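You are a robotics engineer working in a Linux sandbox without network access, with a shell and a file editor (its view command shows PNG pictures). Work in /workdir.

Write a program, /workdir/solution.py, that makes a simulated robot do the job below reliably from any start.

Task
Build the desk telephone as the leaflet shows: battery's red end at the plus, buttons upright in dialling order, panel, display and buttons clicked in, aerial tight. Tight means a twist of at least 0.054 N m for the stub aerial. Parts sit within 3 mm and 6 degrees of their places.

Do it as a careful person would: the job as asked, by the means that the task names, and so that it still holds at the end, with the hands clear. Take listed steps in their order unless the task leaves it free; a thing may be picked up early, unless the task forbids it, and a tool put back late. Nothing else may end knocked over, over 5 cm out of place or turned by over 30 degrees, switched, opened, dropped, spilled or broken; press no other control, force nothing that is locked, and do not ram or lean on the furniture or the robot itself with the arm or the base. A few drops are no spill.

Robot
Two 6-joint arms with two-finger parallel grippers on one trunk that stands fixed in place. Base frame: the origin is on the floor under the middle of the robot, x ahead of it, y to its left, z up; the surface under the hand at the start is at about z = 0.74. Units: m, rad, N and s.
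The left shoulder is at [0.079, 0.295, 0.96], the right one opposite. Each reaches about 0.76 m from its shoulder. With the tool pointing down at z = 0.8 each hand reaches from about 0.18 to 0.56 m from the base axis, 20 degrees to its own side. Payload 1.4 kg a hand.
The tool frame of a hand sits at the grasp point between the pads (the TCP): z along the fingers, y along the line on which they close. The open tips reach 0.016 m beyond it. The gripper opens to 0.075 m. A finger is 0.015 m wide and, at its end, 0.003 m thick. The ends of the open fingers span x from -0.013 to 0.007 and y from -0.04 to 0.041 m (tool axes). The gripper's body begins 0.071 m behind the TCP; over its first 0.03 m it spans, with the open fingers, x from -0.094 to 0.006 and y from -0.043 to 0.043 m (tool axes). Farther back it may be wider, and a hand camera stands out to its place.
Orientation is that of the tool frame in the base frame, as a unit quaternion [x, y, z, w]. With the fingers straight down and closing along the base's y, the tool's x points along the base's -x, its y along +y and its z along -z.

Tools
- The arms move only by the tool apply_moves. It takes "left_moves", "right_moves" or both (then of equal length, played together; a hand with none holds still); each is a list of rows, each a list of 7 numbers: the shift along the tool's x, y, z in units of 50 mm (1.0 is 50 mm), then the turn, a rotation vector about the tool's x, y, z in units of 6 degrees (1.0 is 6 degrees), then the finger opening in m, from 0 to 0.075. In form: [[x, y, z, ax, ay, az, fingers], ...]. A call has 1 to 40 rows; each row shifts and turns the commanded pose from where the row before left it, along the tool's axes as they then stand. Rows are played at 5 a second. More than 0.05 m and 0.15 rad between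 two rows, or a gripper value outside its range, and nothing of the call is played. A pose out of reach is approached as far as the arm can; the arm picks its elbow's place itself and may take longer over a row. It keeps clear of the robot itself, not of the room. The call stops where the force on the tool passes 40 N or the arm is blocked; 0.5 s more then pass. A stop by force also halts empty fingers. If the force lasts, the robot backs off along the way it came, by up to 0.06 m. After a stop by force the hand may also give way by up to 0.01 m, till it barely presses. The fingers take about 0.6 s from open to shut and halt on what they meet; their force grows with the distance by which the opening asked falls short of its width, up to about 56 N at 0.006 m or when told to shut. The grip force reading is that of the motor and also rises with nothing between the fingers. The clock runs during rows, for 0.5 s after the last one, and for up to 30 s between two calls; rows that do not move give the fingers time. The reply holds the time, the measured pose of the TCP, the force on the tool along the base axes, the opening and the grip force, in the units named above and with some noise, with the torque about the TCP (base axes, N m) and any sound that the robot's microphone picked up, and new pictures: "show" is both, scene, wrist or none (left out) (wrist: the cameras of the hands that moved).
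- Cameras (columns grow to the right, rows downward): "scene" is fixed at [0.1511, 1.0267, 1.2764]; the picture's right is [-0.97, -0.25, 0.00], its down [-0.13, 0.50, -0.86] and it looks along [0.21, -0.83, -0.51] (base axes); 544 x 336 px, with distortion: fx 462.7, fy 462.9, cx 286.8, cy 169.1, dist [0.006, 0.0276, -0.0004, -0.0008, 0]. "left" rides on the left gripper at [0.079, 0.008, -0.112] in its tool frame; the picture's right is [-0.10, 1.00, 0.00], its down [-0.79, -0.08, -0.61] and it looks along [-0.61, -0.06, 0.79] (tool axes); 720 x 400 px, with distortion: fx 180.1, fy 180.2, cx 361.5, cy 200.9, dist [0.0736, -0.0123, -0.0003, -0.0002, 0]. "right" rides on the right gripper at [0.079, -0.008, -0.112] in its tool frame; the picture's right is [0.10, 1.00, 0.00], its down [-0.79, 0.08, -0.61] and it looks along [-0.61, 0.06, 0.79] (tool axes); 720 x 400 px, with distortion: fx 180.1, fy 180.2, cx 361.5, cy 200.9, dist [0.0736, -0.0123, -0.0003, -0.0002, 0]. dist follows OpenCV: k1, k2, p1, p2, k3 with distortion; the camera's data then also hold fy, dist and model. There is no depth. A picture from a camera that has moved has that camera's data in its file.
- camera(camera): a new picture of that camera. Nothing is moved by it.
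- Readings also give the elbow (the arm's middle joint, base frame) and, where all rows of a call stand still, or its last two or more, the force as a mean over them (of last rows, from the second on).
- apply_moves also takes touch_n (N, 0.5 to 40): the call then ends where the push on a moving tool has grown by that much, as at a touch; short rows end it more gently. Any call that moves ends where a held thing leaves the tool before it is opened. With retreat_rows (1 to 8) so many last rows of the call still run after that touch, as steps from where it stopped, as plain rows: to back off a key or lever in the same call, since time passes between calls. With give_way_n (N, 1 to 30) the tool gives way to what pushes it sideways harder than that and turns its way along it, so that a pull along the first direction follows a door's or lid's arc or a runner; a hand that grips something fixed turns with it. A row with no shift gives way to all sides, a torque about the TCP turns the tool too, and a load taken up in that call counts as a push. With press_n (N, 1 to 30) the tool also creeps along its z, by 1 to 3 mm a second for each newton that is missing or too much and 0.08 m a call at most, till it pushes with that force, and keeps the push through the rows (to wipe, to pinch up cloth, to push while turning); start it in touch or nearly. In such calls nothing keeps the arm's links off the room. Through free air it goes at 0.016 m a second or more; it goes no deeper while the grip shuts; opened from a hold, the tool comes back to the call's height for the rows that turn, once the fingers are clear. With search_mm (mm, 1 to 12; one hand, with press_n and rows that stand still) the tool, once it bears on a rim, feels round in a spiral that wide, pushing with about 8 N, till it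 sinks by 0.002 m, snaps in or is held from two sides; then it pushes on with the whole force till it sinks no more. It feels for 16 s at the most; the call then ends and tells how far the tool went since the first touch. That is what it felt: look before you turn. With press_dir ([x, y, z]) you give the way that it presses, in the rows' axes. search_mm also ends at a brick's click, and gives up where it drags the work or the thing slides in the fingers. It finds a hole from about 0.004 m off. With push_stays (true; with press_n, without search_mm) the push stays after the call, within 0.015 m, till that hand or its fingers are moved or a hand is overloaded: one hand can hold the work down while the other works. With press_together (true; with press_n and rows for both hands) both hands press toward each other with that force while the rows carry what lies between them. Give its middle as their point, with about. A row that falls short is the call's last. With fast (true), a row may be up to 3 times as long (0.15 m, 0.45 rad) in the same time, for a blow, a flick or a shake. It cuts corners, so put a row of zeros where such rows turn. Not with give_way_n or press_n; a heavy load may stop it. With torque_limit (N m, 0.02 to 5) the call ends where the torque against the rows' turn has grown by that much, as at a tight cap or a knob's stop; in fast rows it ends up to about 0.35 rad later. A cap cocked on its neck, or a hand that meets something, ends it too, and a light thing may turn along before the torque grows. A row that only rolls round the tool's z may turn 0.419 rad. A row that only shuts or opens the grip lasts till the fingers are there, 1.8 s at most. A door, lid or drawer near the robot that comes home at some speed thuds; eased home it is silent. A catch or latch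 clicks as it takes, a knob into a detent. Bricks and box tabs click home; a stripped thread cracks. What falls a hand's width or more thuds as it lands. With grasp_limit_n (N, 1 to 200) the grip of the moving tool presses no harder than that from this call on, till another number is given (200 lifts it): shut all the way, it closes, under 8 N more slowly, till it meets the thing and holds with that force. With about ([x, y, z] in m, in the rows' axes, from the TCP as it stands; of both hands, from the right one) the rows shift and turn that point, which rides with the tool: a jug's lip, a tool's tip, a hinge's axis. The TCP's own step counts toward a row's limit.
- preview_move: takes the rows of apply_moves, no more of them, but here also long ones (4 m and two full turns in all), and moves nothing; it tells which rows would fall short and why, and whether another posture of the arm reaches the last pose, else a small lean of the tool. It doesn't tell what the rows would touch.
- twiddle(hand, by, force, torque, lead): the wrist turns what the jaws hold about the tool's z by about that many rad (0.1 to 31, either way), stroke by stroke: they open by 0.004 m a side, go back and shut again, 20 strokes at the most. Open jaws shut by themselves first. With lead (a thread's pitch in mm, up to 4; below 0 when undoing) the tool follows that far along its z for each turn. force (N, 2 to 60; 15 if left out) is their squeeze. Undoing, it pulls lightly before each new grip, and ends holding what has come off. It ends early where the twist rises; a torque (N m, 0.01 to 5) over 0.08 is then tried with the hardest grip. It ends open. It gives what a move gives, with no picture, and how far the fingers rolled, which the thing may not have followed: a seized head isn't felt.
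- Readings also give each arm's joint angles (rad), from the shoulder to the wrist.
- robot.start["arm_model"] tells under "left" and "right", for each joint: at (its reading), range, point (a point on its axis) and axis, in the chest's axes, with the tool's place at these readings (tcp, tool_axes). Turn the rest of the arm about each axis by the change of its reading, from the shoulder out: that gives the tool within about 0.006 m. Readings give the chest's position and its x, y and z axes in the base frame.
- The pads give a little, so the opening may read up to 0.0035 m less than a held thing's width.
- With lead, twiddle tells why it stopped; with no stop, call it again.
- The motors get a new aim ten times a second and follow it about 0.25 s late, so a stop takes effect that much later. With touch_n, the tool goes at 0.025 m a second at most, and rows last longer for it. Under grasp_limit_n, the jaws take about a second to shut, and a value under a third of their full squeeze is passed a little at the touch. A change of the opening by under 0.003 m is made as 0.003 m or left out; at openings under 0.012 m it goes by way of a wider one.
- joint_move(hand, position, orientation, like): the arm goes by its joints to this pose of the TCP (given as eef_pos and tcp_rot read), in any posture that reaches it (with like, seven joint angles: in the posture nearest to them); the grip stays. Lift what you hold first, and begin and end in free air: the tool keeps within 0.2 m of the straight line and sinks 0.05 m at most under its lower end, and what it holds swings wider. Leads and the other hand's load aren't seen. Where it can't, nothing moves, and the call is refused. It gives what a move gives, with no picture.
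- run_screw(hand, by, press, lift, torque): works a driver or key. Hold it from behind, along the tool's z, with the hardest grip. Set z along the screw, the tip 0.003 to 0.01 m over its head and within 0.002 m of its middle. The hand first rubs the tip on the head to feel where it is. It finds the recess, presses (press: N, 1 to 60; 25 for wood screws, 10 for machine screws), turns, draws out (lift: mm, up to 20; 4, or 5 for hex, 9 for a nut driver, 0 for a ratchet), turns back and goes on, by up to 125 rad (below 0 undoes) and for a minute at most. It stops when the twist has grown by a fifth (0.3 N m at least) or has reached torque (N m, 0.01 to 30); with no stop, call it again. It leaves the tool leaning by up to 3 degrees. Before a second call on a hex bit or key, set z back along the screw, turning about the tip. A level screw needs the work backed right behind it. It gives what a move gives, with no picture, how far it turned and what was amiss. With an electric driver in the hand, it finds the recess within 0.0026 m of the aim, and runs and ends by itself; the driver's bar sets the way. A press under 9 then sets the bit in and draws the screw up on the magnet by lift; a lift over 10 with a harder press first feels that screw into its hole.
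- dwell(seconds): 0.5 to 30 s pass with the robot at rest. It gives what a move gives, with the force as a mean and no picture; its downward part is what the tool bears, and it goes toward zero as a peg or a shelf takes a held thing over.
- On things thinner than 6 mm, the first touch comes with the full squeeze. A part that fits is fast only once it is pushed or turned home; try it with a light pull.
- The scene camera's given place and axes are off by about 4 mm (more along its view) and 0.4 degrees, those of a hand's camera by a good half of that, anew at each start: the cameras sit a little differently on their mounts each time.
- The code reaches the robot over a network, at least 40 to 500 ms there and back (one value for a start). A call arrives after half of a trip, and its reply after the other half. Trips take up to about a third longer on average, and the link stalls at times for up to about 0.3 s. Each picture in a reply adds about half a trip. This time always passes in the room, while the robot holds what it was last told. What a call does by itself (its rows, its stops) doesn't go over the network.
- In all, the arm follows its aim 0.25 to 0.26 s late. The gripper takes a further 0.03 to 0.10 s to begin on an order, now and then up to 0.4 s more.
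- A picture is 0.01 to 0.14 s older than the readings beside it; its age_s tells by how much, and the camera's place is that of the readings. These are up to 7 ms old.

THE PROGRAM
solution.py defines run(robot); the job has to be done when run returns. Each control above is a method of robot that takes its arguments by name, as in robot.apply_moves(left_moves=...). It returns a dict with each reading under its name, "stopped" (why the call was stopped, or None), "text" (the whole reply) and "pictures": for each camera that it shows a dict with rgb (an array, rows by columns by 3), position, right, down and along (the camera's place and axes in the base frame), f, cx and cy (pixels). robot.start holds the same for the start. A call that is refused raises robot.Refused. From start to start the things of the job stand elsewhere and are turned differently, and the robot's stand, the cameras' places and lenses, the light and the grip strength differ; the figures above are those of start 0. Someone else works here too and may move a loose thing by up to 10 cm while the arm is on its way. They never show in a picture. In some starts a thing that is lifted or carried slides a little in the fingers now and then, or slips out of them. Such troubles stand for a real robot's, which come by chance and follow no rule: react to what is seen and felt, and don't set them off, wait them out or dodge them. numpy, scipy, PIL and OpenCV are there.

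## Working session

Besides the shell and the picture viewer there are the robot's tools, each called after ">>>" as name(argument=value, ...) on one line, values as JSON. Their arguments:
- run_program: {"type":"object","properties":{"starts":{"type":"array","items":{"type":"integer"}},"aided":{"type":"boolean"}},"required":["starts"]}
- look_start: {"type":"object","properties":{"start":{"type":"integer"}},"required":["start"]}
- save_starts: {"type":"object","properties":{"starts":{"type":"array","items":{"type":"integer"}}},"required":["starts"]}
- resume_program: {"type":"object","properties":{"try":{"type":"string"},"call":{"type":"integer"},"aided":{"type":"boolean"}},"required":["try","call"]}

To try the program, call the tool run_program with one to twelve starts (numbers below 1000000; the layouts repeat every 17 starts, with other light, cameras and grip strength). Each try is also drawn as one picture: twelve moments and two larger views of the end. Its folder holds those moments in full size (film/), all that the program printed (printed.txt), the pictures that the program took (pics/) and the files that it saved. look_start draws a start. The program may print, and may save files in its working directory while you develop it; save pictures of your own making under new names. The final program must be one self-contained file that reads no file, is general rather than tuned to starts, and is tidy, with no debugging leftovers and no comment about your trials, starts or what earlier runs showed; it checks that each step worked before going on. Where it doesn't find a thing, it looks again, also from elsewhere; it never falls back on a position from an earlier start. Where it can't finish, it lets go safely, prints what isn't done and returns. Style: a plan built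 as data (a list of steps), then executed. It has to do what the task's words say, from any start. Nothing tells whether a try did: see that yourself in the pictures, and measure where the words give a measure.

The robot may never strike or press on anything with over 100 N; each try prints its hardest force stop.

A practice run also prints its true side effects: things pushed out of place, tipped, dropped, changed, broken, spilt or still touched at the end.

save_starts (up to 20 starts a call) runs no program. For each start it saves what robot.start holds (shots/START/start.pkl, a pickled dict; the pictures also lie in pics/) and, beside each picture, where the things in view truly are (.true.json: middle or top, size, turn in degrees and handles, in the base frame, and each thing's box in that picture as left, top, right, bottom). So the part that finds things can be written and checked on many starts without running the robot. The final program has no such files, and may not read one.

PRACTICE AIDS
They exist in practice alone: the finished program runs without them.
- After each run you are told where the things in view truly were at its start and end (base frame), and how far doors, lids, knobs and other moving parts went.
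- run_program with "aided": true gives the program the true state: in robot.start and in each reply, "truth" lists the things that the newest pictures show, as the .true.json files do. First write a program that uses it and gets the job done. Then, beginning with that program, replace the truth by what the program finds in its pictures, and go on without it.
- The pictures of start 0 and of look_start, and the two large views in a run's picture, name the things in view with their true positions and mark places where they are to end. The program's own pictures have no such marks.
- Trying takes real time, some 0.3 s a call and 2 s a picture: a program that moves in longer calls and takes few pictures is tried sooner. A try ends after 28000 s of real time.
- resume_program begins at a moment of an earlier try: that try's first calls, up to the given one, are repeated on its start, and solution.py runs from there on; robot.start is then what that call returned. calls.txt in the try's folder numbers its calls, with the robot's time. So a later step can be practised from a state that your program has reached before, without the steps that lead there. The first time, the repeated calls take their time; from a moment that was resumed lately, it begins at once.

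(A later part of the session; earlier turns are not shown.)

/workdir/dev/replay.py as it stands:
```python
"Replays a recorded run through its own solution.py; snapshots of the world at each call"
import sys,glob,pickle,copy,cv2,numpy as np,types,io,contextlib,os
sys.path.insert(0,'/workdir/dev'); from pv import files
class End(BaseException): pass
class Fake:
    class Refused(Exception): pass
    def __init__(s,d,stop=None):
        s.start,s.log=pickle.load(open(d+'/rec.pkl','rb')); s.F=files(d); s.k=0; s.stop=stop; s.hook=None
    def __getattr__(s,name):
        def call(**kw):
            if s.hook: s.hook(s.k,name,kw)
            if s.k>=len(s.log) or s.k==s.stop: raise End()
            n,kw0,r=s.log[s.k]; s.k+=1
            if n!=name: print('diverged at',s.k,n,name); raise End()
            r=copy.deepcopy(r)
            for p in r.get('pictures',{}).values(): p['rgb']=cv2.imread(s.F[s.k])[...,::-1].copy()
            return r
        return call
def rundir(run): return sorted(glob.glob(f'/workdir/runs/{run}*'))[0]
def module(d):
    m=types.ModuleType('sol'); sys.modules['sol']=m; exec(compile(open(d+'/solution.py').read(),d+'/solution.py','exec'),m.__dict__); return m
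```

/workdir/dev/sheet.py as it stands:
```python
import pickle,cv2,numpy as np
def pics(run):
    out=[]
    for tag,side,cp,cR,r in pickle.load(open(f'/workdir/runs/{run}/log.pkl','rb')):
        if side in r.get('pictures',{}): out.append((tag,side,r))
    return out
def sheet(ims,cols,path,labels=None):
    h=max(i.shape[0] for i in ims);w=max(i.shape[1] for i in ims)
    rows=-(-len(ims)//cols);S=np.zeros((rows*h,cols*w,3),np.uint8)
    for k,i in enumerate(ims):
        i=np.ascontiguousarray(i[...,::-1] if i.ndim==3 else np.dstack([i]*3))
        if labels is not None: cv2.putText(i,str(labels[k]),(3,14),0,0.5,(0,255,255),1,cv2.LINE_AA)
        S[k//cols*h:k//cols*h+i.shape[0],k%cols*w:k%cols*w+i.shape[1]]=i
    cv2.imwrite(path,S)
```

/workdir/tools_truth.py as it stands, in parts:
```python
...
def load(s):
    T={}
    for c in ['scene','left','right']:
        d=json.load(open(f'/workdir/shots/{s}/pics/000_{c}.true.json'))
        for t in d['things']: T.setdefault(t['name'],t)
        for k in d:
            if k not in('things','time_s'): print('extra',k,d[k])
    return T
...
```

```bash
cd /workdir; cat src/o_plan.py src/k_find.py src/ka_read.py
```

```text
# ---------------------------------------------------------------- the job

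def place_base(world):
    """Sets the base where the hands get at all its seats."""
    account(world)
    base, goal = world.phone, bench_place(world)
    for _ in range(4 * (goal is not None)):
        hop = first_hop(world, base, goal, False)
        take(world, base, hop)
        set_down(world, hop.arm, hop.end @ base.kind.tools[hop.grip if hop.release is None else hop.release])
        account(world)
        if hop.release is None:
            return


def seat_part(world, name):
    """Brings a part into its seat, by way of as many fresh grips as that takes."""
    for _ in range(8):
        account(world)
        if world.parts[name].kind is BUTTON:
            study(world, name)
        part = world.parts[name]
        try:
            hop = first_hop(world, part, world.phone.T @ part.seat)
        except Stuck:
            turn_in_place(world, part)
            continue
        note('hop', name, '%.2f' % hop.cost, hop.release, np.round(part.margins))  #D
        place = inverse(world.phone.T) @ hop.end
        take(world, part, hop)
        if hop.release is None:
            insert(world, hop.arm, place)
            if part.spot is not None:
                hop.arm.press(24)
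            return leave(world, part, hop.arm)
        set_down(world, hop.arm, hop.end @ part.kind.tools[hop.release])
    raise Trouble(f"the {name} does not come to lie as it is needed")


def fit(world, name):
    """Seats a part and, if it is of the sort that clicks in, sees that it does. Once it has, it is left alone."""
    if not world.sounds.clicked:
        seat_part(world, name)
    part = world.parts[name]
    if part.spot is not None and not world.sounds.clicked:
        click_in(world, part)
    world.join(part)


def withdraw(world):
    recover(world)
    for arm in world.arms.values():
        world.travel(arm, RESTS[arm.side])


Step = collections.namedtuple("Step", "title action arguments", defaults=[()])
PLAN = [Step("find the parts", survey), Step("set the base in place", place_base),
        *(Step(f"fit the {name}", fit, (name,)) for name in ("speaker", "battery", "board", "panel", "display")),
        *(Step(f"fit button {key}", fit, ("button " + key,)) for key in ["call", *"123456789*0#"]),
        Step("stand the aerial on its stud", fit, ("aerial",)), Step("screw the aerial tight", screw_on),
        Step("lay the handset in its cradle", fit, ("handset",)), Step("take the hands clear", withdraw)]


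def carry_out(world, step):
    """Tries a step a few times, freeing the hands in between. Returns whether it is done."""
    for attempt in range(6):
        world.daring = attempt // 2
        try:
            if attempt:
                recover(world)
            step.action(world, *step.arguments)
            return True
        except (Trouble, world.robot.Refused) as trouble:
            print(f"Trouble on the way to {step.title}: {trouble}.")
            note('TROUBLE', step.title, trouble)  #D
    return False


def run(robot):
    world = World(robot)
    for done, step in enumerate(PLAN):
        if not carry_out(world, step):
            carry_out(world, PLAN[-1])
            print("Not done:", "; ".join(step.title for step in PLAN[done:]))
            return
    print("The telephone is built.")


# ---------------------------------------------------------------- finding parts in pictures

class Overhead:
    """Pictures laid over each other on a level plane, as maps of tints and of edges in cells of 2 mm."""

    cell = 2 * MM

    def __init__(self, views, low, high, height):
        self.low, self.size = low, np.array([fft.next_fast_len(int(n / 4)) * 4 for n in (high - low) / self.cell + 4])
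        xs, ys = (low[k] + (np.arange(self.size[k] // 4) * 4 + 1.5) * self.cell for k in (0, 1))
        points = grid(xs, ys, [height]).reshape(len(xs), len(ys), 3)
        fine, coarse = tuple(self.size[::-1] * 2), tuple(self.size[::-1])
        total, weights = 0.0, 1e-3
        for view in views:
            pixels = cv2.resize(view.project(points).astype(np.float32), fine)
            clear = cv2.remap(1 - view.blocked, pixels, None, cv2.INTER_NEAREST)
            sight = view.T[:3, 3] - points
            weight = cv2.resize((0.04 * sight[..., 2] / np.linalg.norm(sight, axis=2) ** 3).astype(np.float32) ** 2, coarse)
            weight *= cv2.resize(cv2.erode(clear, np.ones((5, 5))), coarse, interpolation=cv2.INTER_NEAREST)
            tones = cv2.remap(view.tones, pixels, None, cv2.INTER_LINEAR)
            dx, dy = (cv2.Sobel(tones, -1, *order, scale=1 / 8) for order in ((0, 1), (1, 0)))
            xx, xy, yy = (cv2.transform(product, np.ones((1, 3))) for product in (dx * dx, dx * dy, dy * dy))
            edges = np.dstack([xx - yy, 2 * xy]) / (xx + yy + 0.003)[..., None]
            edges, tones = (cv2.resize(image, coarse, interpolation=cv2.INTER_AREA) for image in (edges, tones))
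            total, weights = total + np.dstack([view.tints(tones), edges]) * weight[..., None], weights + weight
        self.spectra = fft.rfft2(np.moveaxis(total / weights[..., None], 2, 0).astype(np.float32))

    def sweep(self, channel, points, weights):
        """For every cell, the weighted sum of a map at points round it."""
        kernel = np.zeros(self.size, np.float32)
        np.add.at(kernel, tuple(np.rint(-points[:, :2].T / self.cell).astype(int) % self.size[:, None]), weights)
        return self.spectra[channel] * fft.rfft2(kernel)

    def match(self, kind, side, height):
        """For every cell, how well a part lying on that side has its middle there, and the yaw at which it does."""
        centred = side @ shift(*-kind.shape.middle)
        corners = apply(centred, kind.shape.hull)[:, :2]
        corners = corners[ConvexHull(corners).vertices]
        outline, normals = [], []
        for a, b in zip(corners, np.roll(corners, -1, axis=0)):
            count = int(round(np.linalg.norm(b - a) / MM))
            outline += [(*a + (b - a) * (k + 0.5) / count, 0) for k in range(count)]
            normals += [np.arctan2(*(b - a)[::-1]) + np.pi / 2] * count
        if kind in (BASE, PANEL):
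            level = abs(kind.shape.points[:, 2] - height * MM) < MM
            outline = apply(centred, kind.shape.points[level])
            normals = np.arctan2(*kind.shape.tangents[level, 1::-1].T) + np.pi / 2
        steps = 1 if len(kind.twins) > 2 and side[2, 2] > 0.5 else int(np.pi * kind.shape.radius / 0.004) * 2
        best, yaws = np.zeros(self.size), np.zeros(self.size)
        for yaw in np.arange((steps + 1) // 2 if kind in (BUTTON, AERIAL, HANDSET, BOARD) else steps) * 360 / steps:
            turn, doubled = spin("z", yaw), 2 * (np.array(normals) + yaw * DEG)
            edges = sum(self.sweep(-2 + k, apply(turn, outline), wave(doubled) / len(outline))
                        for k, wave in enumerate((np.cos, np.sin)))
            tints = sum(self.sweep(tint, apply(turn @ centred, points), 1 / len(points) / len(kind.paint))
                        for points, tint in kind.paint)
            score = fft.irfft2(edges, self.size) * fft.irfft2(tints, self.size) ** 2
            yaws[score > best], best = yaw, np.maximum(score, best)
        return best, yaws


def nearest(views, point, count):
    """The pictures that show a point from nearest."""
    views = [view for view in views if view.shows(point[None])[0]]
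    return sorted(views, key=lambda view: np.linalg.norm(view.T[:3, 3] - point))[:count]


def painted(part, views):
    """How well the pictures show a part's tints."""
    shares = []
    for points, tint in part.kind.paint:
        points = apply(part.T, points)
        found = np.concatenate([[]] + [view.tints(view.sample(points[None], view.tones)[0])[view.shows(points), tint]
                                       for view in views])
        shares += [found.mean()] if len(found) else []
    return np.mean(shares) if shares else 0.0


def covered(bodies, points):
    """Which points lie within the outline of one of the bodies, seen from above."""
    inside = np.zeros(len(points), bool)
    for body in bodies:
        planes = ConvexHull(apply(body.T, body.shape.hull)[:, :2]).equations
        inside |= (points[:, :2] @ planes[:, :2].T + planes[:, 2]).max(1) < 0.005
    return inside


class Finder:
    """Searches a stretch of the table, as some pictures show it, for parts that are not yet accounted for."""

    def __init__(self, world, views, middle=None, span=1.0):
        self.world, self.views = world, views
        centre = world.mat.T[:2, 3]
        middle = centre if middle is None else middle[:2]
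        self.low = np.maximum(middle - span, centre - MAT.high[:2] - 0.04)
        self.high = np.minimum(middle + span, centre + MAT.high[:2] + 0.06)
        self.overheads = {}

    def overhead(self, height):
        if height not in self.overheads:
            self.overheads[height] = Overhead(self.views, self.low - 0.05, self.high + 0.05, MAT_TOP + height * MM)
        return self.overheads[height]

    def candidates(self, kind, count):
        """The places (x, y) that look most like a kind's middle, with the yaw for each of its sides."""
        scores, yaws = map(np.array, zip(*(self.overhead(height).match(kind, side, height) for side, height in kind.sides)))
        ahead = self.low[0] - 0.05 + np.arange(scores.shape[1]) * Overhead.cell - self.world.mat.T[0, 3]
        score = scores.max(0) * (1 - 0.5 * ramp(abs(ahead), 0.18, 0.2))[:, None]
        cells = np.argwhere((score > 0.06) & (score == cv2.dilate(score, np.ones((11, 11)))))
        places = self.low - 0.05 + cells * Overhead.cell
        free = ((places > self.low) & (places < self.high)).all(1) & ~covered(self.world.lying() + self.world.fixtures, places)
        order = [k for k in np.argsort(-score[tuple(cells.T)]) if free[k]][:count]
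        return [(places[k], yaws[:, cells[k, 0], cells[k, 1]], score[tuple(cells[k])]) for k in order]

    def examine(self, kind, place, yaws):
        """The best fit of a kind about a place, with its merit."""
        views, fits = nearest(self.views, np.r_[place, MAT_TOP + 0.01], 4), [(0.0, None)]
        for view in views:
            view.blockers = self.world.lying()
        for (side, _), yaw in zip(kind.sides, yaws):
            for turn in {BASE: (0, 90, 180, 270), BUTTON: (0, 90), PANEL: (0, 180), AERIAL: (0, 180)}.get(kind, (0,)):
                trial = Part("", kind)
                trial.T, trial.raised = flat_pose(*place, 0, yaw + turn) @ side @ shift(*-kind.shape.middle), side[2, 3]
                fits.append((self.world.refit(trial, views, 22 if kind is BASE else 5) * painted(trial, views), trial))
        return max(fits, key=lambda fit: fit[0])

    def find(self, parts):
        """Gives the parts, which are all of one kind, the best places that are convincing."""
        kind = parts[0].kind
        candidates = self.candidates(kind, len(parts) + 3 + len(parts) // 2)
        fits = [self.examine(kind, place, yaws) for place, yaws, _ in candidates]
        note(parts[0].name, ' '.join('%.2f/%.2f' % (c[2], f[0]) for c, f in zip(candidates, fits)))  #D
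        waiting = list(parts)
        fits = [(merit * likeness ** 0.3, trial) for (merit, trial), (*_, likeness) in zip(fits, candidates)]
        for merit, trial in sorted(fits, key=lambda fit: -fit[0]):
            if waiting and merit > 0.25 and not covered(self.world.lying(), trial.middle[None])[0]:
                part = waiting.pop(0)
                part.T, part.raised, part.leeway = trial.T, trial.raised, trial.leeway


# ---------------------------------------------------------------- reading the buttons

# The signs on the buttons' tops in cells of half a millimetre; each of them is underlined.
SIGNS = {"1 2 3 4 5 6": """
.....++.... ...++++.... ....+++.... .......++.. ..+++++++.. .....++....
...+###.... ..######+.. ..+######.. .....+###+. .+#######+. ...+####+..
.+#####.... .###+++##+. .##+...##+. .....####+. .+#+....... ..+##++##+.
.#+.+##.... .##+...###. .++....+##. ....+####+. .+#+....... .+#+....+..
....+##.... .......+##. .......+##. ...+#+###+. .+#+....... .##........
....+##.... .......##+. .......##.. ...##++##+. .+#++++.... .##..++....
....+##.... ......+##.. ....++##... ..##+..##+. .+#######.. .##+####+..
....+##.... .....+##... ....####... .+#+...##+. .+#+...+#+. .###+++##+.
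....+##.... ....###.... .......##+. .##+..+##+. ........##. .##+...+##.
....+##.... ...##+..... ........##. +###++####+ ........##. .##.....##.
....+##.... ..##+...... ........##. ########### ........##. .##.....##.
....+##.... .###+...... .##....+##. .....+###+. .##....+##. .+#+...+##.
.+++###+++. .####++###. .+##+.+##+. ......+##+. .+##+++##.. ..##+.+##+.
.+########+ +#########. ...#####... .......##.. ...+###+... ...+####+..
""", "7 8 9 * 0 #": """
.+++++++++. ....+++.... ....+++.... ........... ....+++.... ...........
+#########. ..#######.. ..######+.. ........... ..+#####+.. ....#...+#.
.+++++####. .+##...##+. .###+++##+. ........... ..##+.+##.. ....#...++.
......+##+. .##+...+##. .##+...+##. ........... .+#+...+#+. ...++...#+.
......+##.. .##+...+##. .##....+##. ....+#+.... .##.....##. .++##+++##+
......##+.. ..##...##.. .##....+##. ....+#+.... .##.....##. .+###++##+.
.....+##... ...##+##... .##+...###. ....+#+.... .##.....##. ...#...++..
.....##+... ..+#####+.. .+##+++###. +#++###++#+ .##.....##. ...#...++..
....+##.... .+##...##+. ..+####+##. +#########+ .##.....##. ..+#...#+..
....##+.... .##.....##. ....++..##. ..++###++.. .##.....##. +#########.
...+##..... .##.....##. .......+#+. ...#####... .##.....##. .+#+..##+..
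...+##..... .##+...+##. .+#+...##+. ..+##+##+.. .+#+...+#+. ..#...++...
...##+..... .+##+.+##+. .+##+++##.. .+##+.+##+. ..##+++##.. .+#...#+...
...##+..... ...#####... ...####+... ..+#...#+.. ...+###+... .++...#....
""", "call": """
............+++............
........+++#####+++........
....+++#############+++....
...+###################+...
..+#####################+..
..+#####################+..
.+#######+++++++++#######+.
.+#####++.........++#####+.
.#####+.............+#####.
+#####+.............+#####+
+####+...............+####+
.++##+...............+##++.
...++.................++...
...........................
"""}
FLIPS = [shift(*BUTTON.shape.middle) @ turn @ shift(*-BUTTON.shape.middle)
         for turn in (np.eye(4), spin("z", 180), spin("x", 180), spin("y", 180))]
CERTAIN = 12.0


@functools.lru_cache(maxsize=None)
def inks():
    """For each key, how much darker than the rest its top is, in 28 by 41 cells."""
    tops = {}
    for keys, drawing in SIGNS.items():
        for key, rows in zip(keys.split(), zip(*map(str.split, drawing.strip().splitlines()))):
            top, half = np.zeros((28, 41), np.float32), len(rows[0]) // 2
            top[5:19, 20 - half:21 + half] = [[".+#".index(cell) / 2 for cell in row] for row in rows]
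            top[23:25, 13:28] = [[1], [1 if key == "call" else 0.35]]
            tops[key] = top * (-1 if key == "call" else 1)
    return np.dstack([tops[key] for key in KEYS])


def legible(view, part, T):
    """The evidence for each key's sign, against a blank, on the top of a button at T (None if that doesn't show)."""
    rows, columns = np.mgrid[3:26, 5:36]
    points = apply(T, np.dstack([(columns - 20) / 2, (13.5 - rows) / 2, 17 + 0 * rows]) * MM)
    probes = points[::11, ::15].reshape(-1, 3)
    if (unit(view.T[:3, 3] - probes[4]) @ T[:3, 2] < 0.3 or not view.shows(probes).all()
            or view.hidden(probes, [part]).any()):
        return None
    pixels = view.project(probes)
    scale = np.c_[(pixels[5] - pixels[3]) / 30, (pixels[7] - pixels[1]) / 22]
    if np.linalg.svd(scale)[1][1] < 0.25:
        return None
    offsets = grid(*[range(-7, 8)] * 2)[:, ::-1] @ scale.T
    blur = np.exp(-0.5 * (offsets ** 2).sum(1) / 0.95 ** 2).reshape(15, 15)
    tops = cv2.filter2D(inks(), -1, blur / blur.sum())
    light = view.sample(points).mean(2).ravel()
    light /= np.percentile(light, 80) + 1
    rows, columns = rows.ravel(), columns.ravel()
    shading = np.linalg.qr(np.c_[rows * 0 + 1, rows, columns, np.exp((3 - rows) / 1.5), np.exp((rows - 25) / 1.0)])[0]
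    models = -np.hstack([tops[rows + down, columns + right] for down in range(-2, 3) for right in range(-2, 3)])
    light, models = (values - shading @ (shading.T @ values) for values in (light, models))
    overlaps, sizes = light @ models, (models ** 2).sum(0)
    depth = np.clip(overlaps / sizes, 0.45, 1.1)
    misfits = (light @ light - 2 * depth * overlaps + depth ** 2 * sizes).reshape(25, -1).min(0)
    grain = len(light) * 0.025 ** 2
    return len(light) * abs(np.linalg.det(scale)) / 12 * np.log((light @ light + grain) / (misfits + grain))


def read_button(view, part):
    """Adds what a picture shows to a button's evidence for each key and each of the four ways round."""
    if np.linalg.norm(view.T[:3, 3] - part.middle) > 0.25 or not view.shows(part.middle[None])[0]:
        return
    own = copy.copy(view)
    own.blockers = [body for body in view.blockers if body is not part]
    seen = Body(part.shape, part.T, spread(1.5, 1))
    if adjust([own], [seen], (1.5, 1, 1))[0][0] < 0.35:
        return
    green = view.tints(view.sample(apply(seen.T, BUTTON.paint[0][0])[None], view.tones))[..., GREEN].mean()
    part.evidence[list(KEYS).index("call")] += CERTAIN * np.clip(4 * green - 1, -1, 1)
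    for end in (0, 2):
        votes = [legible(own, part, seen.T @ flip) for flip in FLIPS[end:end + 2]]
        if votes[0] is not None and votes[1] is not None:
            floor = max(np.max(votes), 0) - CERTAIN
            part.evidence[:, end:end + 2] += np.maximum(np.transpose(votes), floor) - max(floor, 0)


def name_buttons(world):
    """Gives the loose buttons the names and the ways round that suit the evidence best.

    Each gets `margins`: by how much it is sure which end is its top, and which button it is and which way it faces.
    """
    loose = [part for part in world.parts.values() if part.kind is BUTTON and not part.fitted]
    places = [(part.name, part.seat) for part in loose]
    keys = [list(KEYS).index(name.split()[1]) for name, _ in places]
    scores = np.array([part.evidence.max(1)[keys] for part in loose]).reshape(len(loose), len(loose))

    def best(table):
        pairs = linear_sum_assignment(table, maximize=True)
        return pairs[1], table[pairs].sum()

    choice, total = best(scores)
    for k, (part, j) in enumerate(zip(loose, choice)):
        part.name, part.seat = places[j]
        world.parts[part.name] = part
        way = part.evidence[keys[j]].argmax()
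        part.evidence = part.evidence[:, np.arange(4) ^ way]
        part.T = part.T if part.T is None else part.T @ FLIPS[way]
        others = scores.copy()
        others[k, j] -= 1000
        own = part.evidence[keys[j]]
        part.margins = own[0] - own[2:].max(), min(own[0] - own[1:].max(), total - best(others)[1])
```

```bash
cd /workdir; cat dev/harness.py dev/mk.sh dev/resume.sh dev/state.py; cat /tmp/t.py; ls runs | tail; ls runs/033* | head -30; grep -h "no state" -r runs/033*/*/notes.txt runs/033*/notes.txt 2>/dev/null | sort | uniq -c | head
```

```text
import pickle, time, traceback, io, zlib, base64, resource
class Rec:
    "logs every call without its pixels"
    now = None
    def __init__(s, robot): s.r, s.start, s.Refused, s.log, s.n = robot, robot.start, robot.Refused, [], 0; Rec.now = s
    def __getattr__(s, name):
        def call(**kw):
            r = getattr(s.r, name)(**kw); s.n += 1
            s.log.append((name, kw, {**r, 'pictures': {k: {a: b for a, b in p.items() if a != 'rgb'} for k, p in r.get('pictures', {}).items()}}))
            return r
        return call
np.set_printoptions(precision=2, suppress=True, linewidth=170)
NOTES = []
def note(*a): NOTES.append(' '.join(map(str, ('#%d' % Rec.now.n, *a))))
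def mmdeg(d): return (np.asarray(d)/np.repeat([MM,DEG],3)).round(1)
def extra(r):
    return ' | '.join(l for l in r['text'].split('\n') if not re.match(r'(t:|left|right|chest|truth|picture)',l))[:400]
class Pk(pickle.Pickler):
    def persistent_id(s, o):
        if o is Rec.now: return ('robot',)
        for k, v in globals().items() if isinstance(o, (Kind, Shape, type)) else ():
            if v is o and (not isinstance(o, type) or o.__module__ == __name__): return ('g', k)
            if isinstance(v, Kind) and v.shape is o: return ('s', k)
        if isinstance(o, dict) and 'rgb' in o: return ('none',)
class Unpk(pickle.Unpickler):
    def persistent_load(s, p):
        return Rec.now if p[0] == 'robot' else globals()[p[1]] if p[0] == 'g' else globals()[p[1]].shape if p[0] == 's' else None
STATES = {}
_carry_out = carry_out
def carry_out(world, step):
    if step is not PLAN[0]:
        try:
            f = io.BytesIO(); Pk(f).dump((step.title, world)); STATES[Rec.now.n] = (step.title, zlib.compress(f.getvalue()))
        except Exception as e: note('no state', repr(e))
    note('STEP', step.title)
    return _carry_out(world, step)
def resumed(robot):
    title, world = Unpk(io.BytesIO(zlib.decompress(base64.b85decode(STATE)))).load()
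    for name, fresh in all_parts().items():
        for k, v in vars(fresh).items():
            if k in ('seat', 'depth', 'spot') or not hasattr(world.parts[name], k): setattr(world.parts[name], k, v)
    globals().get('prepare', lambda world: None)(world)
    steps = PLAN[[s.title for s in PLAN].index(title):]
    for step in steps[:globals().get('STEPS', 99)]:
        if not carry_out(world, step):
            carry_out(world, PLAN[-1]); print('Not done:', step.title); return
    print('resumed to the end')
def run(robot):
    R = Rec(robot); t = time.process_time()
    try: (resumed if 'STATE' in globals() else main)(R)
    except Exception: note(traceback.format_exc()); print(traceback.format_exc()[-300:])
    finally:
        print('calls', R.n, 'cpu %.0f' % (time.process_time()-t), 'MB', resource.getrusage(0).ru_maxrss // 1024)
        pickle.dump((robot.start, R.log), open('rec.pkl', 'wb')); open('notes.txt', 'w').write('\n'.join(NOTES) + '\n')
        pickle.dump(STATES, open('states.pkl', 'wb'))
#!/bin/bash
# mk.sh [dev files]: development build;  mk.sh final: the clean one
cd /workdir
if [ "$1" = final ]; then cat src/*.py | grep -v '#D$' > solution.py
else cat src/*.py > solution.py; printf '\n\nmain = run\n' >> solution.py; cat "$@" dev/harness.py >> solution.py; fi
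python -m py_compile solution.py
#!/bin/bash
# resume.sh RUN 'step title part' [steps] [extra.py]: a build that goes on from that step's saved state; prints the call
cd /workdir
python - "$@" <<'P'
import sys,pickle,base64,glob
d=sorted(glob.glob(f'/workdir/runs/{sys.argv[1]}*'))[0]; S=pickle.load(open(d+'/states.pkl','rb'))
n=[k for k,v in S.items() if sys.argv[2] in v[0]][0]
open('/tmp/state.py','w').write('STATE = %r\nSTEPS = %s\n'%(base64.b85encode(S[n][1]),sys.argv[3] if len(sys.argv)>3 else 99)); print(d,'call',n,S[n][0],len(S[n][1]))
P
dev/mk.sh /tmp/state.py ${@:4}
"state(run, title): the World at a step's start, under the present code"
import sys; sys.path.insert(0,'/workdir/dev')
from replay import *
import zlib
def state(run,title,m=None):
    m=m or module('/workdir'); d=rundir(run); S=pickle.load(open(d+'/states.pkl','rb'))
    n=[k for k,v in S.items() if title in v[0]][0]
    F=Fake(d); F.k=n; R=m.Rec(F); R.n=n
    t,W=m.Unpk(io.BytesIO(zlib.decompress(S[n][1]))).load()
    for name,fresh in m.all_parts().items():
        for k,v in vars(fresh).items():
            if k in ('seat','depth','spot') or not hasattr(W.parts[name],k): setattr(W.parts[name],k,v)
    m.note=lambda *a: print(*a)
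    return m,W
import sys; sys.path.insert(0,'/workdir/dev')
from state import *
m,W=state('033_start110','screw'); g=m.__dict__; globals().update({k:v for k,v in g.items() if k[0]!='_' and k not in('run','main')})
a=W.parts['aerial']; print(W.phone.T[:3,3],yaw_of(W.phone.T),a.T[:3,3])
seats=W.phone.T@a.seat@AERIAL.twins[::-1]
for arm in W.arms.values():
    tools=seats@AERIAL.tools[0]
    q,room=arm.calibration.postures(tools)
    print(arm.side,room.round(2),arm.calibration.postures(shift(z=.055)@tools)[1].round(2),arm.calibration.postures(shift(z=.03)@tools)[1].round(2),(W.relief(arm).clearance(arm,tools,q,.032)*1e3).round(),sep='\n')
m,W=state('033_start109','handset',m); h=W.parts['handset']
for arm in W.arms.values():
    goals=W.phone.T@h.seat@HANDSET.twins; tools=(goals[:,None]@HANDSET.tools).reshape(-1,4,4)
    q,room=arm.calibration.postures(tools); r=W.relief(arm,but=[h])
    print(arm.side,np.where(room>0,(r.clearance(arm,tools,q,.045)*1e3).round(1),np.nan).reshape(-1,16)[:3])
032_start106
032_start107
032_start108
032_start109
033_start109
033_start110
033_start111
033_start112
033_start113
033_start114
runs/033_start109:
calls.txt
film
film.png
notes.txt
pics
printed.txt
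rec.pkl
solution.py
states.pkl

runs/033_start110:
calls.txt
film
film.png
notes.txt
pics
printed.txt
rec.pkl
solution.py
states.pkl

runs/033_start111:
calls.txt
film
film.png
notes.txt
pics
printed.txt
rec.pkl
```

```bash
cd /workdir; cat src/c_chain.py src/f_calib.py src/e_hand.py
```

```text
# ---------------------------------------------------------------- the arm's kinematics

JOINTS = [0, 1, 3, 4, 5, 6]


def turns_about(axis, point, angles):
    """The poses that turn by each of the angles about a line."""
    K = np.cross(np.eye(3), axis)
    angles = np.asarray(angles)[..., None, None]
    T = np.zeros(angles.shape[:-2] + (4, 4))
    T[..., :3, :3] = np.eye(3) + np.sin(angles) * K + (1 - np.cos(angles)) * (K @ K)
    T[..., :3, 3] = point - T[..., :3, :3] @ point
    T[..., 3, 3] = 1
    return T


class Chain:
    """A swivel, three parallel hinges and a wrist of two joints, laid out at the posture `home`."""

    home = np.array([0, 0, 0, 0, np.pi / 2, 0])

    def __init__(self, model, chest):
        self.low, self.high = np.array(model["range"])[JOINTS].T
        points = apply(chest, np.array(model["point"])[JOINTS])
        axes = unit(np.array(model["axis"])[JOINTS] @ chest[:3, :3].T)
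        tool = chest @ pose(model["tcp"], Rotation.from_matrix(np.array(model["tool_axes"]).T).as_matrix())
        for j, change in enumerate(self.home - np.array(model["at"])[JOINTS]):
            T = turns_about(axes[j], points[j], change)
            points[j:], axes[j:], tool = apply(T, points[j:]), axes[j:] @ T[:3, :3].T, T @ tool
        self.points, self.axes, self.tool = points, axes, tool
        self.wrist = points[5] + axes[5] * (axes[5] @ (points[4] - points[5]))

    def links(self, q):
        """How each link has moved from home, for one posture or many."""
        frames = [np.eye(4)]
        for j in range(6):
            frames.append(frames[-1] @ turns_about(self.axes[j], self.points[j], q[..., j] - self.home[j]))
        return frames

    def forward(self, q):
        return self.links(q)[-1] @ self.tool

    def solve(self, T):
        """Joint angles for tool poses, and how far (rad) they are from the nearest limit: below 0 out of reach."""
        def planar(v):
            return v[..., 0] + 1j * v[..., 2]

        moved = T @ inverse(self.tool)
        wrist = moved[..., :3, :3] @ self.wrist + moved[..., :3, 3] - self.points[0]
        azimuth = np.arctan2(wrist[..., 1], wrist[..., 0])
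        turn = turns_about(UP, np.zeros(3), -azimuth)[..., :3, :3] @ moved[..., :3, :3]
        pointing = turn @ self.axes[5]
        side = np.cross(self.axes[4], self.axes[5])
        lean = np.angle(planar(self.axes[5]) / planar(pointing))
        shoulder, elbow, hinge = planar(self.points[1:4])
        upper, fore = elbow - shoulder, hinge - elbow
        span = (np.hypot(wrist[..., 0], wrist[..., 1]) + 1j * wrist[..., 2] + planar(self.points[0]) - shoulder
                - (planar(self.wrist) - hinge) * np.exp(-1j * lean))
        cosine = (abs(span) ** 2 - abs(upper) ** 2 - abs(fore) ** 2) / (2 * abs(upper) * abs(fore))
        bend = np.arccos(np.clip(cosine, -1, 1))
        q3 = np.angle(fore / upper) + bend
        q2 = np.angle((upper + fore * np.exp(-1j * q3)) / span)
        across = np.einsum("...ji,...j->...i", turn, turns_about(self.axes[1], np.zeros(3), lean)[..., :3, :3]
                           @ self.axes[4])
        q = np.stack([azimuth * self.axes[0, 2], q2, q3, wrap(lean - q2 - q3, 2 * np.pi),
                      np.pi / 2 + np.arcsin(np.clip(pointing[..., 1] * side[1], -1, 1)),
                      np.arctan2(across @ side, across @ self.axes[4])], axis=-1)
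        room = np.minimum(q - self.low, self.high - q).min(-1)
        return q, np.minimum(room, np.where(cosine < 1, 0.5 * bend - 0.15, -0.15 - (cosine - 1)))


# ---------------------------------------------------------------- where an arm truly is

class Calibration:
    """Learns from located pictures how an arm's true pose departs from its readings.

    Every link may sit a little askew and every joint gives under the weight beyond it. What is left
    over in the last picture is taken to hold for postures near that picture's.
    """

    noise = spread(0.6, 0.12)

    def __init__(self, chain):
        self.chain = chain
        self.pivots = np.vstack([chain.points, chain.tool[:3, 3]])
        links = [spread(15, 1.0)] + [spread(1.5, 0.25) for _ in range(5)] + [spread(4, 0.5)]
        for link, axis in zip(links, chain.axes):
            link[3:, 3:] += np.outer(axis, axis) * (2.5 * DEG) ** 2
        self.prior = block_diag(*links, np.diag(np.full(6, 0.02 ** 2)))
        self.values, self.covariance = np.zeros(len(self.prior)), self.prior
        self.sightings = []
        self.left_over = np.zeros(6), self.noise, chain.home

    def model(self, q, derive=True):
        """The tool's poses for the postures q (n by 6), and their derivatives by the values."""
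        chain = self.chain
        frames = np.array(chain.links(q)[1:])
        places = np.einsum("jnab,jb->jna", frames[..., :3, :3], chain.points) + frames[..., :3, 3]
        axes = np.einsum("jnab,jb->jna", frames[..., :3, :3], chain.axes)
        hand = frames[5, :, :3, :3] @ (chain.wrist + chain.tool[:3, 3]) / 2 + frames[5, :, :3, 3]
        loads = np.array([sum(np.einsum("na,na->n", np.cross(mass - places[j], -UP), axes[j])
                              for mass in (places[2], places[3], hand)[np.clip(j - 1, 0, 2):]) for j in range(6)])
        F, stages = np.tile(np.eye(4), (len(q), 1, 1)), []
        for j, (pivot, error) in enumerate(zip(self.pivots, self.values[:42].reshape(7, 6))):
            stages.append((F[:, :3, :3], F[:, :3, :3] @ (pivot + error[:3]) + F[:, :3, 3]))
            F = F @ pose(pivot + error[:3], rotation(error[3:])) @ shift(*-pivot)
            if j < 6:
                F = F @ turns_about(chain.axes[j], pivot, q[:, j] - chain.home[j] + self.values[42 + j] * loads[j])
        T = F @ chain.tool
        if not derive:
            return T
        J = np.zeros((len(q), 6, len(self.values)))
        for j, (turn, place) in enumerate(stages):
            J[:, :3, 6 * j:6 * j + 3] = J[:, 3:, 6 * j + 3:6 * j + 6] = turn
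            J[:, :3, 6 * j + 3:6 * j + 6] = np.cross(turn, (T[:, :3, 3] - place)[:, :, None], axis=1)
            if j < 6:
                J[:, :, 42 + j] = J[:, :, 6 * j + 3:6 * j + 6] @ chain.axes[j] * loads[j][:, None]
        return T, J

    def truth(self, read):
        """The true pose of the tool for a pose that is read, and its covariance."""
        q = self.chain.solve(read)[0]
        T, J = (item[0] for item in self.model(q[None]))
        rest, doubt, posture = self.left_over
        near = np.exp(-np.linalg.norm(q - posture) / 0.5)
        return nudge(T, near * rest), J @ self.covariance @ J.T + near ** 2 * doubt + (1.1 - near ** 2) * self.noise

    def reading(self, T):
        """The pose that is read when the tool truly is at T."""
        read = T
        for _ in range(4):
            read = read @ inverse(self.truth(read)[0]) @ T
        return read

    def postures(self, T):
        """Roughly the joint angles that take the tool to many true poses, and their room as in Chain.solve."""
        q, room = self.chain.solve(T)
        near = room > -0.35
        if near.any():
            read = self.chain.forward(q[near]) @ np.linalg.inv(self.model(q[near], False)) @ T[near]
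            q[near], room[near] = self.chain.solve(read)
        return q, room

    def move_tool(self, change):
        """Takes in that the tool lies elsewhere on the hand than the sightings so far assumed."""
        self.sightings = [(q, T @ change, weight) for q, T, weight in self.sightings]
        self.fit()

    def learn(self, read, T, information):
        """Takes in that the tool was seen at T, as surely as the information matrix says."""
        weight = np.linalg.solve(np.eye(6) + information @ self.noise, information)
        self.sightings.append((self.chain.solve(read)[0], T, (weight + weight.T) / 2))
        self.fit()

    def fit(self):
        postures, seen, weights = map(np.array, zip(*self.sightings))
        stiffness = np.linalg.inv(self.prior)
        for step in range(4):
            poses, J = self.model(postures)
            errors = np.c_[seen[:, :3, 3] - poses[:, :3, 3],
                           Rotation.from_matrix(seen[:, :3, :3] @ poses[:, :3, :3].transpose(0, 2, 1)).as_rotvec()]
            misfit = np.einsum("na,nab,nb->n", errors, weights, errors)
            trusted = J.transpose(0, 2, 1) @ (weights / (1 + (step > 0) * misfit / 25)[:, None, None])
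            if step < 3:
                self.covariance = np.linalg.inv(stiffness + (trusted @ J).sum(0))
                self.values += self.covariance @ (np.einsum("nka,na->k", trusted, errors) - stiffness @ self.values)
        gain = self.noise @ weights[-1]
        self.left_over = gain @ errors[-1], self.noise - gain @ self.noise, postures[-1]


# ---------------------------------------------------------------- the gripper (tool axes)

OPEN = 0.075
TIP = 0.015


@functools.lru_cache(maxsize=None)
def gripper(opening_mm):
    shape = Shape(2.0)
    sections = [(15, -6.5, 3.0), (-1, -20, 5.5), (-30, -46, 13), (-58, -92, 22)]
    for side in (-1, 1):
        def at(x, thickness, z):
            return x, side * (opening_mm / 2 + thickness), z

        for pair in zip(sections, sections[1:]):
            shape.solid([at(x, t, z) for z, back, thickness in pair for x in (back, 6.5) for t in (0, thickness)],
                        edges=False)
        front, inward = (1, 0, 0), (0, -side, 0)
        shape.edge(at(6.4, 3.15, 13.5), at(6.4, 5.36, 0), front, front)
        shape.edge(at(6.4, 5.36, -1), at(6.4, 9.72, -19), front, front)
        shape.edge(at(6.4, 0.15, 15), at(6.4, 3.15, 15), front, front, weight=3)
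        shape.edge(at(5.4, 0.15, 15), at(-4.1, 0.15, 15), inward, inward)
        shape.edge(at(-8.6, 0.15, 12), at(-31, 0.87, -15), inward, inward)
    reach = max(44, opening_mm / 2 + 23)
    shape.box(-94, 7, -reach, reach, -72, -57, edges=False)
    shape.box(-94, 4, -46, 46, -95, -72, edges=False)
    shape.box(-76, -12, -32, 32, -150, -95, edges=False)
    return shape.done()


@functools.lru_cache(maxsize=None)
def hand_points(opening_mm):
    """Points on the fingers, and points on the rest of the hand (tool axes)."""
    fingers = [(x, side * (opening_mm / 2 + share * np.interp(-z, [-15, 1, 30, 58], [3.2, 5.5, 13, 22])), z)
               for z in (15, 11, 7, 2, -4, -11, -19, -28, -38, -48) for side in (-1, 1) for share in (0.3, 1)
               for x in np.linspace(-6.3 - 0.86 * (15 - z), 6.4, 4)]
    reach = max(46, opening_mm / 2 + 23)
    body = np.vstack([grid(np.linspace(-94, 7, 6), np.linspace(-reach, reach, 6), [-57]),
                      grid([-94, 7], np.linspace(-reach, reach, 4), [-75, -95]),
                      grid([65, 85, 105], [-28, -9, 9, 28], [-98]), grid([105], [-28, 0, 28], [-118, -138])])
    return np.array(fingers) * MM, body * MM


def gripper_mask(view, tool, opening):
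    """Where the hand's camera sees its own gripper."""
    mask = np.zeros_like(view.blocked)
    for corners in gripper(round(opening / MM)).corners:
        between = (corners[:, None] + corners).reshape(-1, 3) / 2
        cv2.fillConvexPoly(mask, cv2.convexHull(view.project(apply(tool, between)).round().astype(np.int32)), 1)
    mask[:5] = 1
    return cv2.dilate(mask, np.ones((5, 5), np.uint8))
```

```bash
cd /workdir; ls -la runs/033_start110/; grep -h "no state" runs/033_start11*/notes.txt | cut -c1-200 | sed 's/^#[0-9]* //' | sort | uniq -c | head; cat dev/replay.py dev/snap.py; cat src/b_shape.py
```

```text
total 9124
drwxr-xr-x  4 agent agent    4096 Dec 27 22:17 .
drwxr-xr-x 82 agent agent    4096 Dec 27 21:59 ..
-rw-r--r--  1 agent agent   20274 Jan  1  1970 calls.txt
drwxr-xr-x  2 agent agent    4096 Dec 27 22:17 film
-rw-r--r--  1 agent agent 1532013 Jan  1  1970 film.png
-rw-r--r--  1 agent agent   54858 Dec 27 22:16 notes.txt
drwxr-xr-x  2 agent agent   20480 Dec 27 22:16 pics
-rw-r--r--  1 agent agent     707 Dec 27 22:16 printed.txt
-rw-r--r--  1 agent agent 4258725 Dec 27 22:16 rec.pkl
-rw-r--r--  1 agent agent  125641 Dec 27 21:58 solution.py
-rw-r--r--  1 agent agent 3301937 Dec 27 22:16 states.pkl
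"Replays a recorded run through its own solution.py; snapshots of the world at each call"
import sys,glob,pickle,copy,cv2,numpy as np,types,io,contextlib,os
sys.path.insert(0,'/workdir/dev'); from pv import files
class End(BaseException): pass
class Fake:
    class Refused(Exception): pass
    def __init__(s,d,stop=None):
        s.start,s.log=pickle.load(open(d+'/rec.pkl','rb')); s.F=files(d); s.k=0; s.stop=stop; s.hook=None
    def __getattr__(s,name):
        def call(**kw):
            if s.hook: s.hook(s.k,name,kw)
            if s.k>=len(s.log) or s.k==s.stop: raise End()
            n,kw0,r=s.log[s.k]; s.k+=1
            if n!=name: print('diverged at',s.k,n,name); raise End()
            r=copy.deepcopy(r)
            for p in r.get('pictures',{}).values(): p['rgb']=cv2.imread(s.F[s.k])[...,::-1].copy()
            return r
        return call
def rundir(run): return sorted(glob.glob(f'/workdir/runs/{run}*'))[0]
def module(d):
    m=types.ModuleType('sol'); sys.modules['sol']=m; exec(compile(open(d+'/solution.py').read(),d+'/solution.py','exec'),m.__dict__); return m
"snap(run): replays a run; returns {call: (view, world copy, side)} for every located picture. overlay() draws edges."
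import sys; sys.path.insert(0,'/workdir/dev')
from replay import *
from sheet import sheet
def snap(run,stop=None,entry='main'):
    d=rundir(run); m=module(d); F=Fake(d,stop); out={}; last=[]
    ol=m.World.locate
    def locate(self,arm,picture,*a,**k):
        v=ol(self,arm,picture,*a,**k); last[:]=[F.k,v,self,arm]; return v
    m.World.locate=locate
    def hook(k,name,kw):
        if last:
            n,v,W,arm=last; last.clear()
            out[n]=types.SimpleNamespace(view=v,side=arm.side,T={k:(None if p.T is None else p.T.copy()) for k,p in W.parts.items()},shape={k:p.shape for k,p in W.parts.items()},
                 held=arm.held and arm.held.name,hold=arm.hold,mount=arm.mount,width=arm.width,tool=v.T@m.inverse(arm.mount),mat=W.mat,W=W)
    F.hook=hook
    cwd=os.getcwd(); os.chdir('/tmp')
    with contextlib.redirect_stdout(io.StringIO()):
        try: getattr(m,entry)(m.Rec(F))
        except BaseException as e: hook(0,0,0)
    os.chdir(cwd)
    return m,out
def overlay(view,bodies,box=None,z=4,centre=None,size=(160,120)):
    im=cv2.resize((255*(view.rgb/255.)**.75).astype(np.uint8),None,fx=z,fy=z,interpolation=cv2.INTER_CUBIC)
    for b,c in zip(bodies,[(255,0,0),(255,255,0),(0,255,255),(255,0,255),(0,255,0)]*9):
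        i=view.seen(b)
        for p in view.project(b.shape.points[i]@b.T[:3,:3].T+b.T[:3,3]): cv2.circle(im,tuple(np.round(((p+.5)*z-.5)*8).astype(int)),8,c,-1,cv2.LINE_AA,3)
    if centre is not None:
        u,v=view.project(np.asarray(centre)); im=cv2.getRectSubPix(im,(int(size[0]*z),int(size[1]*z)),(float(u*z),float(v*z)))
    return im[::-1,::-1].copy()
# ---------------------------------------------------------------- shapes (built in mm, kept in m)

SHARP, HOLLOW, ROUND, LINE = 0, 1, 2, 3


class Shape:
    """A thing as the edges that a camera sees on it and the convex solids that hide what is behind."""

    def __init__(self, spacing=3.0):
        self.spacing = spacing
        self.rows = []
        self.solids = []
        self.corners = []

    def edge(self, a, b, normal_a, normal_b, kind=SHARP, weight=1.0):
        a, b = np.array(a, float), np.array(b, float)
        length = np.linalg.norm(b - a)
        count = max(1, int(round(length / self.spacing)))
        margin = min(1.0, 0.25 * length) / length
        for f in margin + (1 - 2 * margin) * (np.arange(count) + 0.5) / count:
            self.rows.append(np.r_[(a + f * (b - a)) * MM, unit(b - a), unit(np.array(normal_a, float)),
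                                   unit(np.array(normal_b, float)), kind, weight])

    def solid(self, points, edges=True, smooth=0.0, foot=1.0, weight=1.0):
        """A convex solid. Creases under `smooth` degrees show only in outline; `foot` weighs the lowest edges."""
        points = np.array(points, float)
        hull = ConvexHull(points)
        planes = np.unique(np.round(hull.equations, 5), axis=0)
        self.solids.append(planes * [1, 1, 1, MM])
        self.corners.append(points[hull.vertices] * MM)
        if not edges:
            return
        lowest = points[:, 2].min() + 1e-6
        for i, (face, neighbours) in enumerate(zip(hull.simplices, hull.neighbors)):
            for k, j in enumerate(neighbours):
                crease = angle_between(hull.equations[i, :3], hull.equations[j, :3])
                a, b = points[np.delete(face, k)]
                share = weight * (foot if max(a[2], b[2]) < lowest else 1.0)
                if j > i and crease > 0.5 and share > 0:
                    self.edge(a, b, hull.equations[i, :3], hull.equations[j, :3],
                              ROUND if crease < smooth else SHARP, share)

    def box(self, x0, x1, y0, y1, z0, z1, **style):
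        self.solid(list(itertools.product((x0, x1), (y0, y1), (z0, z1))), **style)

    def lathe(self, x, y, profile, sides=16, **style):
        self.solid([(*p, z) for r, z in profile for p in circle(x, y, r, sides)], smooth=400 / sides, **style)

    def rounded(self, x0, x1, y0, y1, z0, z1, r, **style):
        turns = np.radians([0, 30, 60, 90])
        ball = [(np.cos(a) * np.cos(b), np.sin(a) * np.cos(b), np.sin(b)) for a in turns for b in turns]
        points = [(x + sx * r * u, y + sy * r * v, z + sz * r * w) for u, v, w in ball
                  for x, sx in ((x0 + r, -1), (x1 - r, 1)) for y, sy in ((y0 + r, -1), (y1 - r, 1))
                  for z, sz in ((z0 + r, -1), (z1 - r, 1))]
        self.solid(np.unique(np.round(points, 6), axis=0), smooth=60, **style)

    def loop(self, outline, z, before, after, kind=SHARP, weight=1.0):
        """Edges round an outline; the two faces' normals are given as (outward, upward)."""
        for a, b in zip(outline, np.roll(outline, -1, axis=0)):
            out = unit(np.array([b[1] - a[1], a[0] - b[0], 0.0]))
            self.edge((*a, z), (*b, z), before[0] * out + before[1] * UP, after[0] * out + after[1] * UP,
                      kind, weight)

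    def mark(self, outline, z, weight=1.0):
        self.loop(outline, z, (0, 1), (0, 1), weight=weight)

    def pocket(self, x, y, width, length, top, chamfer, weight=1.0):
        self.loop(rectangle(x, y, width + 2 * chamfer, length + 2 * chamfer), top, (0, 1), (-1, 1), weight=weight)
        self.loop(rectangle(x, y, width, length), top - chamfer, (-1, 1), (-1, 1), weight=weight)

    def ring(self, x, y, width, length, wall, z0, z1):
        """Four walls round a hollow of that width and length; they hide things but bring no edges."""
        for side in (-1, 1):
            self.box(x + side * width / 2, x + side * (width / 2 + wall), y - length / 2 - wall,
                     y + length / 2 + wall, z0, z1, edges=False)
            self.box(x - width / 2, x + width / 2, y + side * length / 2, y + side * (length / 2 + wall), z0, z1,
                     edges=False)

    def joined(self, other, T):
        """This shape with another one fixed to it at T."""
        both, turn = Shape(self.spacing), T[:3, :3].T
        rows = np.array(other.rows)
        both.rows = self.rows + list(np.c_[apply(T, rows[:, :3]), rows[:, 3:12] @ block_diag(turn, turn, turn),
                                           rows[:, 12], rows[:, 13] * other.spacing / self.spacing])
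        both.solids = self.solids + [planes @ inverse(T) for planes in other.solids]
        both.corners = self.corners + [apply(T, corners) for corners in other.corners]
        return both.done()

    def done(self):
        rows = np.array(self.rows).reshape(-1, 14)
        self.points, self.tangents, self.normal_a, self.normal_b = (rows[:, i:i + 3] for i in (0, 3, 6, 9))
        self.kind, self.weight = rows[:, 12], rows[:, 13]
        self.hull = np.vstack(self.corners)
        self.low, self.high = self.hull.min(0), self.hull.max(0)
        self.middle, self.radius = (self.low + self.high) / 2, np.linalg.norm(self.high - self.low) / 2
        return self

    def facing(self, eye):
        """Which edge points face an eye that is given in the shape's own frame."""
        sight = unit(eye - self.points)
        a, b = (sight * self.normal_a).sum(1), (sight * self.normal_b).sum(1)
        return np.select([self.kind == SHARP, self.kind == ROUND],
                         [np.maximum(a, b) > 0.03, a * b < 0], np.minimum(a, b) > 0.03)

    def hides(self, eye, points, grow=-0.15 * MM):
        """Which of the points lie behind the shape for that eye."""
        hidden = np.zeros(len(points), bool)
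        near = np.linalg.norm(np.cross(unit(points - eye), self.middle - eye), axis=1) < self.radius + grow
        for planes in self.solids if near.any() else ():
            at_eye = (planes[:, :3] @ eye + planes[:, 3] - grow)[:, None]
            at_point = planes[:, :3] @ points[near].T + planes[:, 3:] - grow
            crossing = at_eye / (at_eye - at_point + 1e-15)
            enter = np.where(at_eye > 0, np.where(at_point < 0, crossing, 2.0), 0.0).max(0)
            leave = np.where((at_eye <= 0) & (at_point > 0), crossing, 1.0).min(0)
            hidden[near] |= enter < leave
        return hidden

    def distance(self, points):
        """Roughly how far each point (of an array of any layout) lies outside the shape."""
        return np.min([(points @ planes[:, :3].T + planes[:, 3]).max(-1) for planes in self.solids], axis=0)


def rectangle(x, y, width, length):
    return np.array([(-1, -1), (1, -1), (1, 1), (-1, 1)]) * [width / 2, length / 2] + [x, y]


def circle(x, y, radius, sides=16):
    turns = (np.arange(sides) + 0.5) * 2 * np.pi / sides
    return np.c_[x + radius * np.cos(turns), y + radius * np.sin(turns)]
```

```bash
cd /workdir; export OMP_NUM_THREADS=1 OPENBLAS_NUM_THREADS=1; python - <<'E'
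import pickle
S=pickle.load(open('/workdir/runs/033_start110/states.pkl','rb'))
print({k:(v[0],len(v[1])) for k,v in S.items()})
E
python /tmp/t.py
```

```text
{30: ('set the base in place', 48314), 59: ('fit the speaker', 51990), 87: ('fit the battery', 97973), 115: ('fit the board', 103126), 140: ('fit the panel', 110161), 181: ('fit the display', 138349), 251: ('fit button call', 149493), 275: ('fit button 1', 153751), 330: ('fit button 2', 157115), 358: ('fit button 3', 161043), 421: ('fit button 4', 166937), 465: ('fit button 5', 172431), 490: ('fit button 6', 175617), 547: ('fit button 7', 181559), 608: ('fit button 8', 188572), 649: ('fit button 9', 193987), 673: ('fit button *', 196979), 729: ('fit button 0', 202766), 759: ('fit button #', 205983), 781: ('stand the aerial on its stud', 208784), 834: ('take the hands clear', 236225)}Traceback (most recent call last):
  File "/tmp/t.py", line 3, in <module>
    m,W=state('033_start110','screw'); g=m.__dict__; globals().update({k:v for k,v in g.items() if k[0]!='_' and k not in('run','main')})
        ~~~~~^^^^^^^^^^^^^^^^^^^^^^^^
  File "/workdir/dev/state.py", line 7, in state
    n=[k for k,v in S.items() if title in v[0]][0]
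      ~~~~~~~~~~~~~~~~~~~~~~~~~~~~~~~~~~~~~~~~~^^^
IndexError: list index out of range
```

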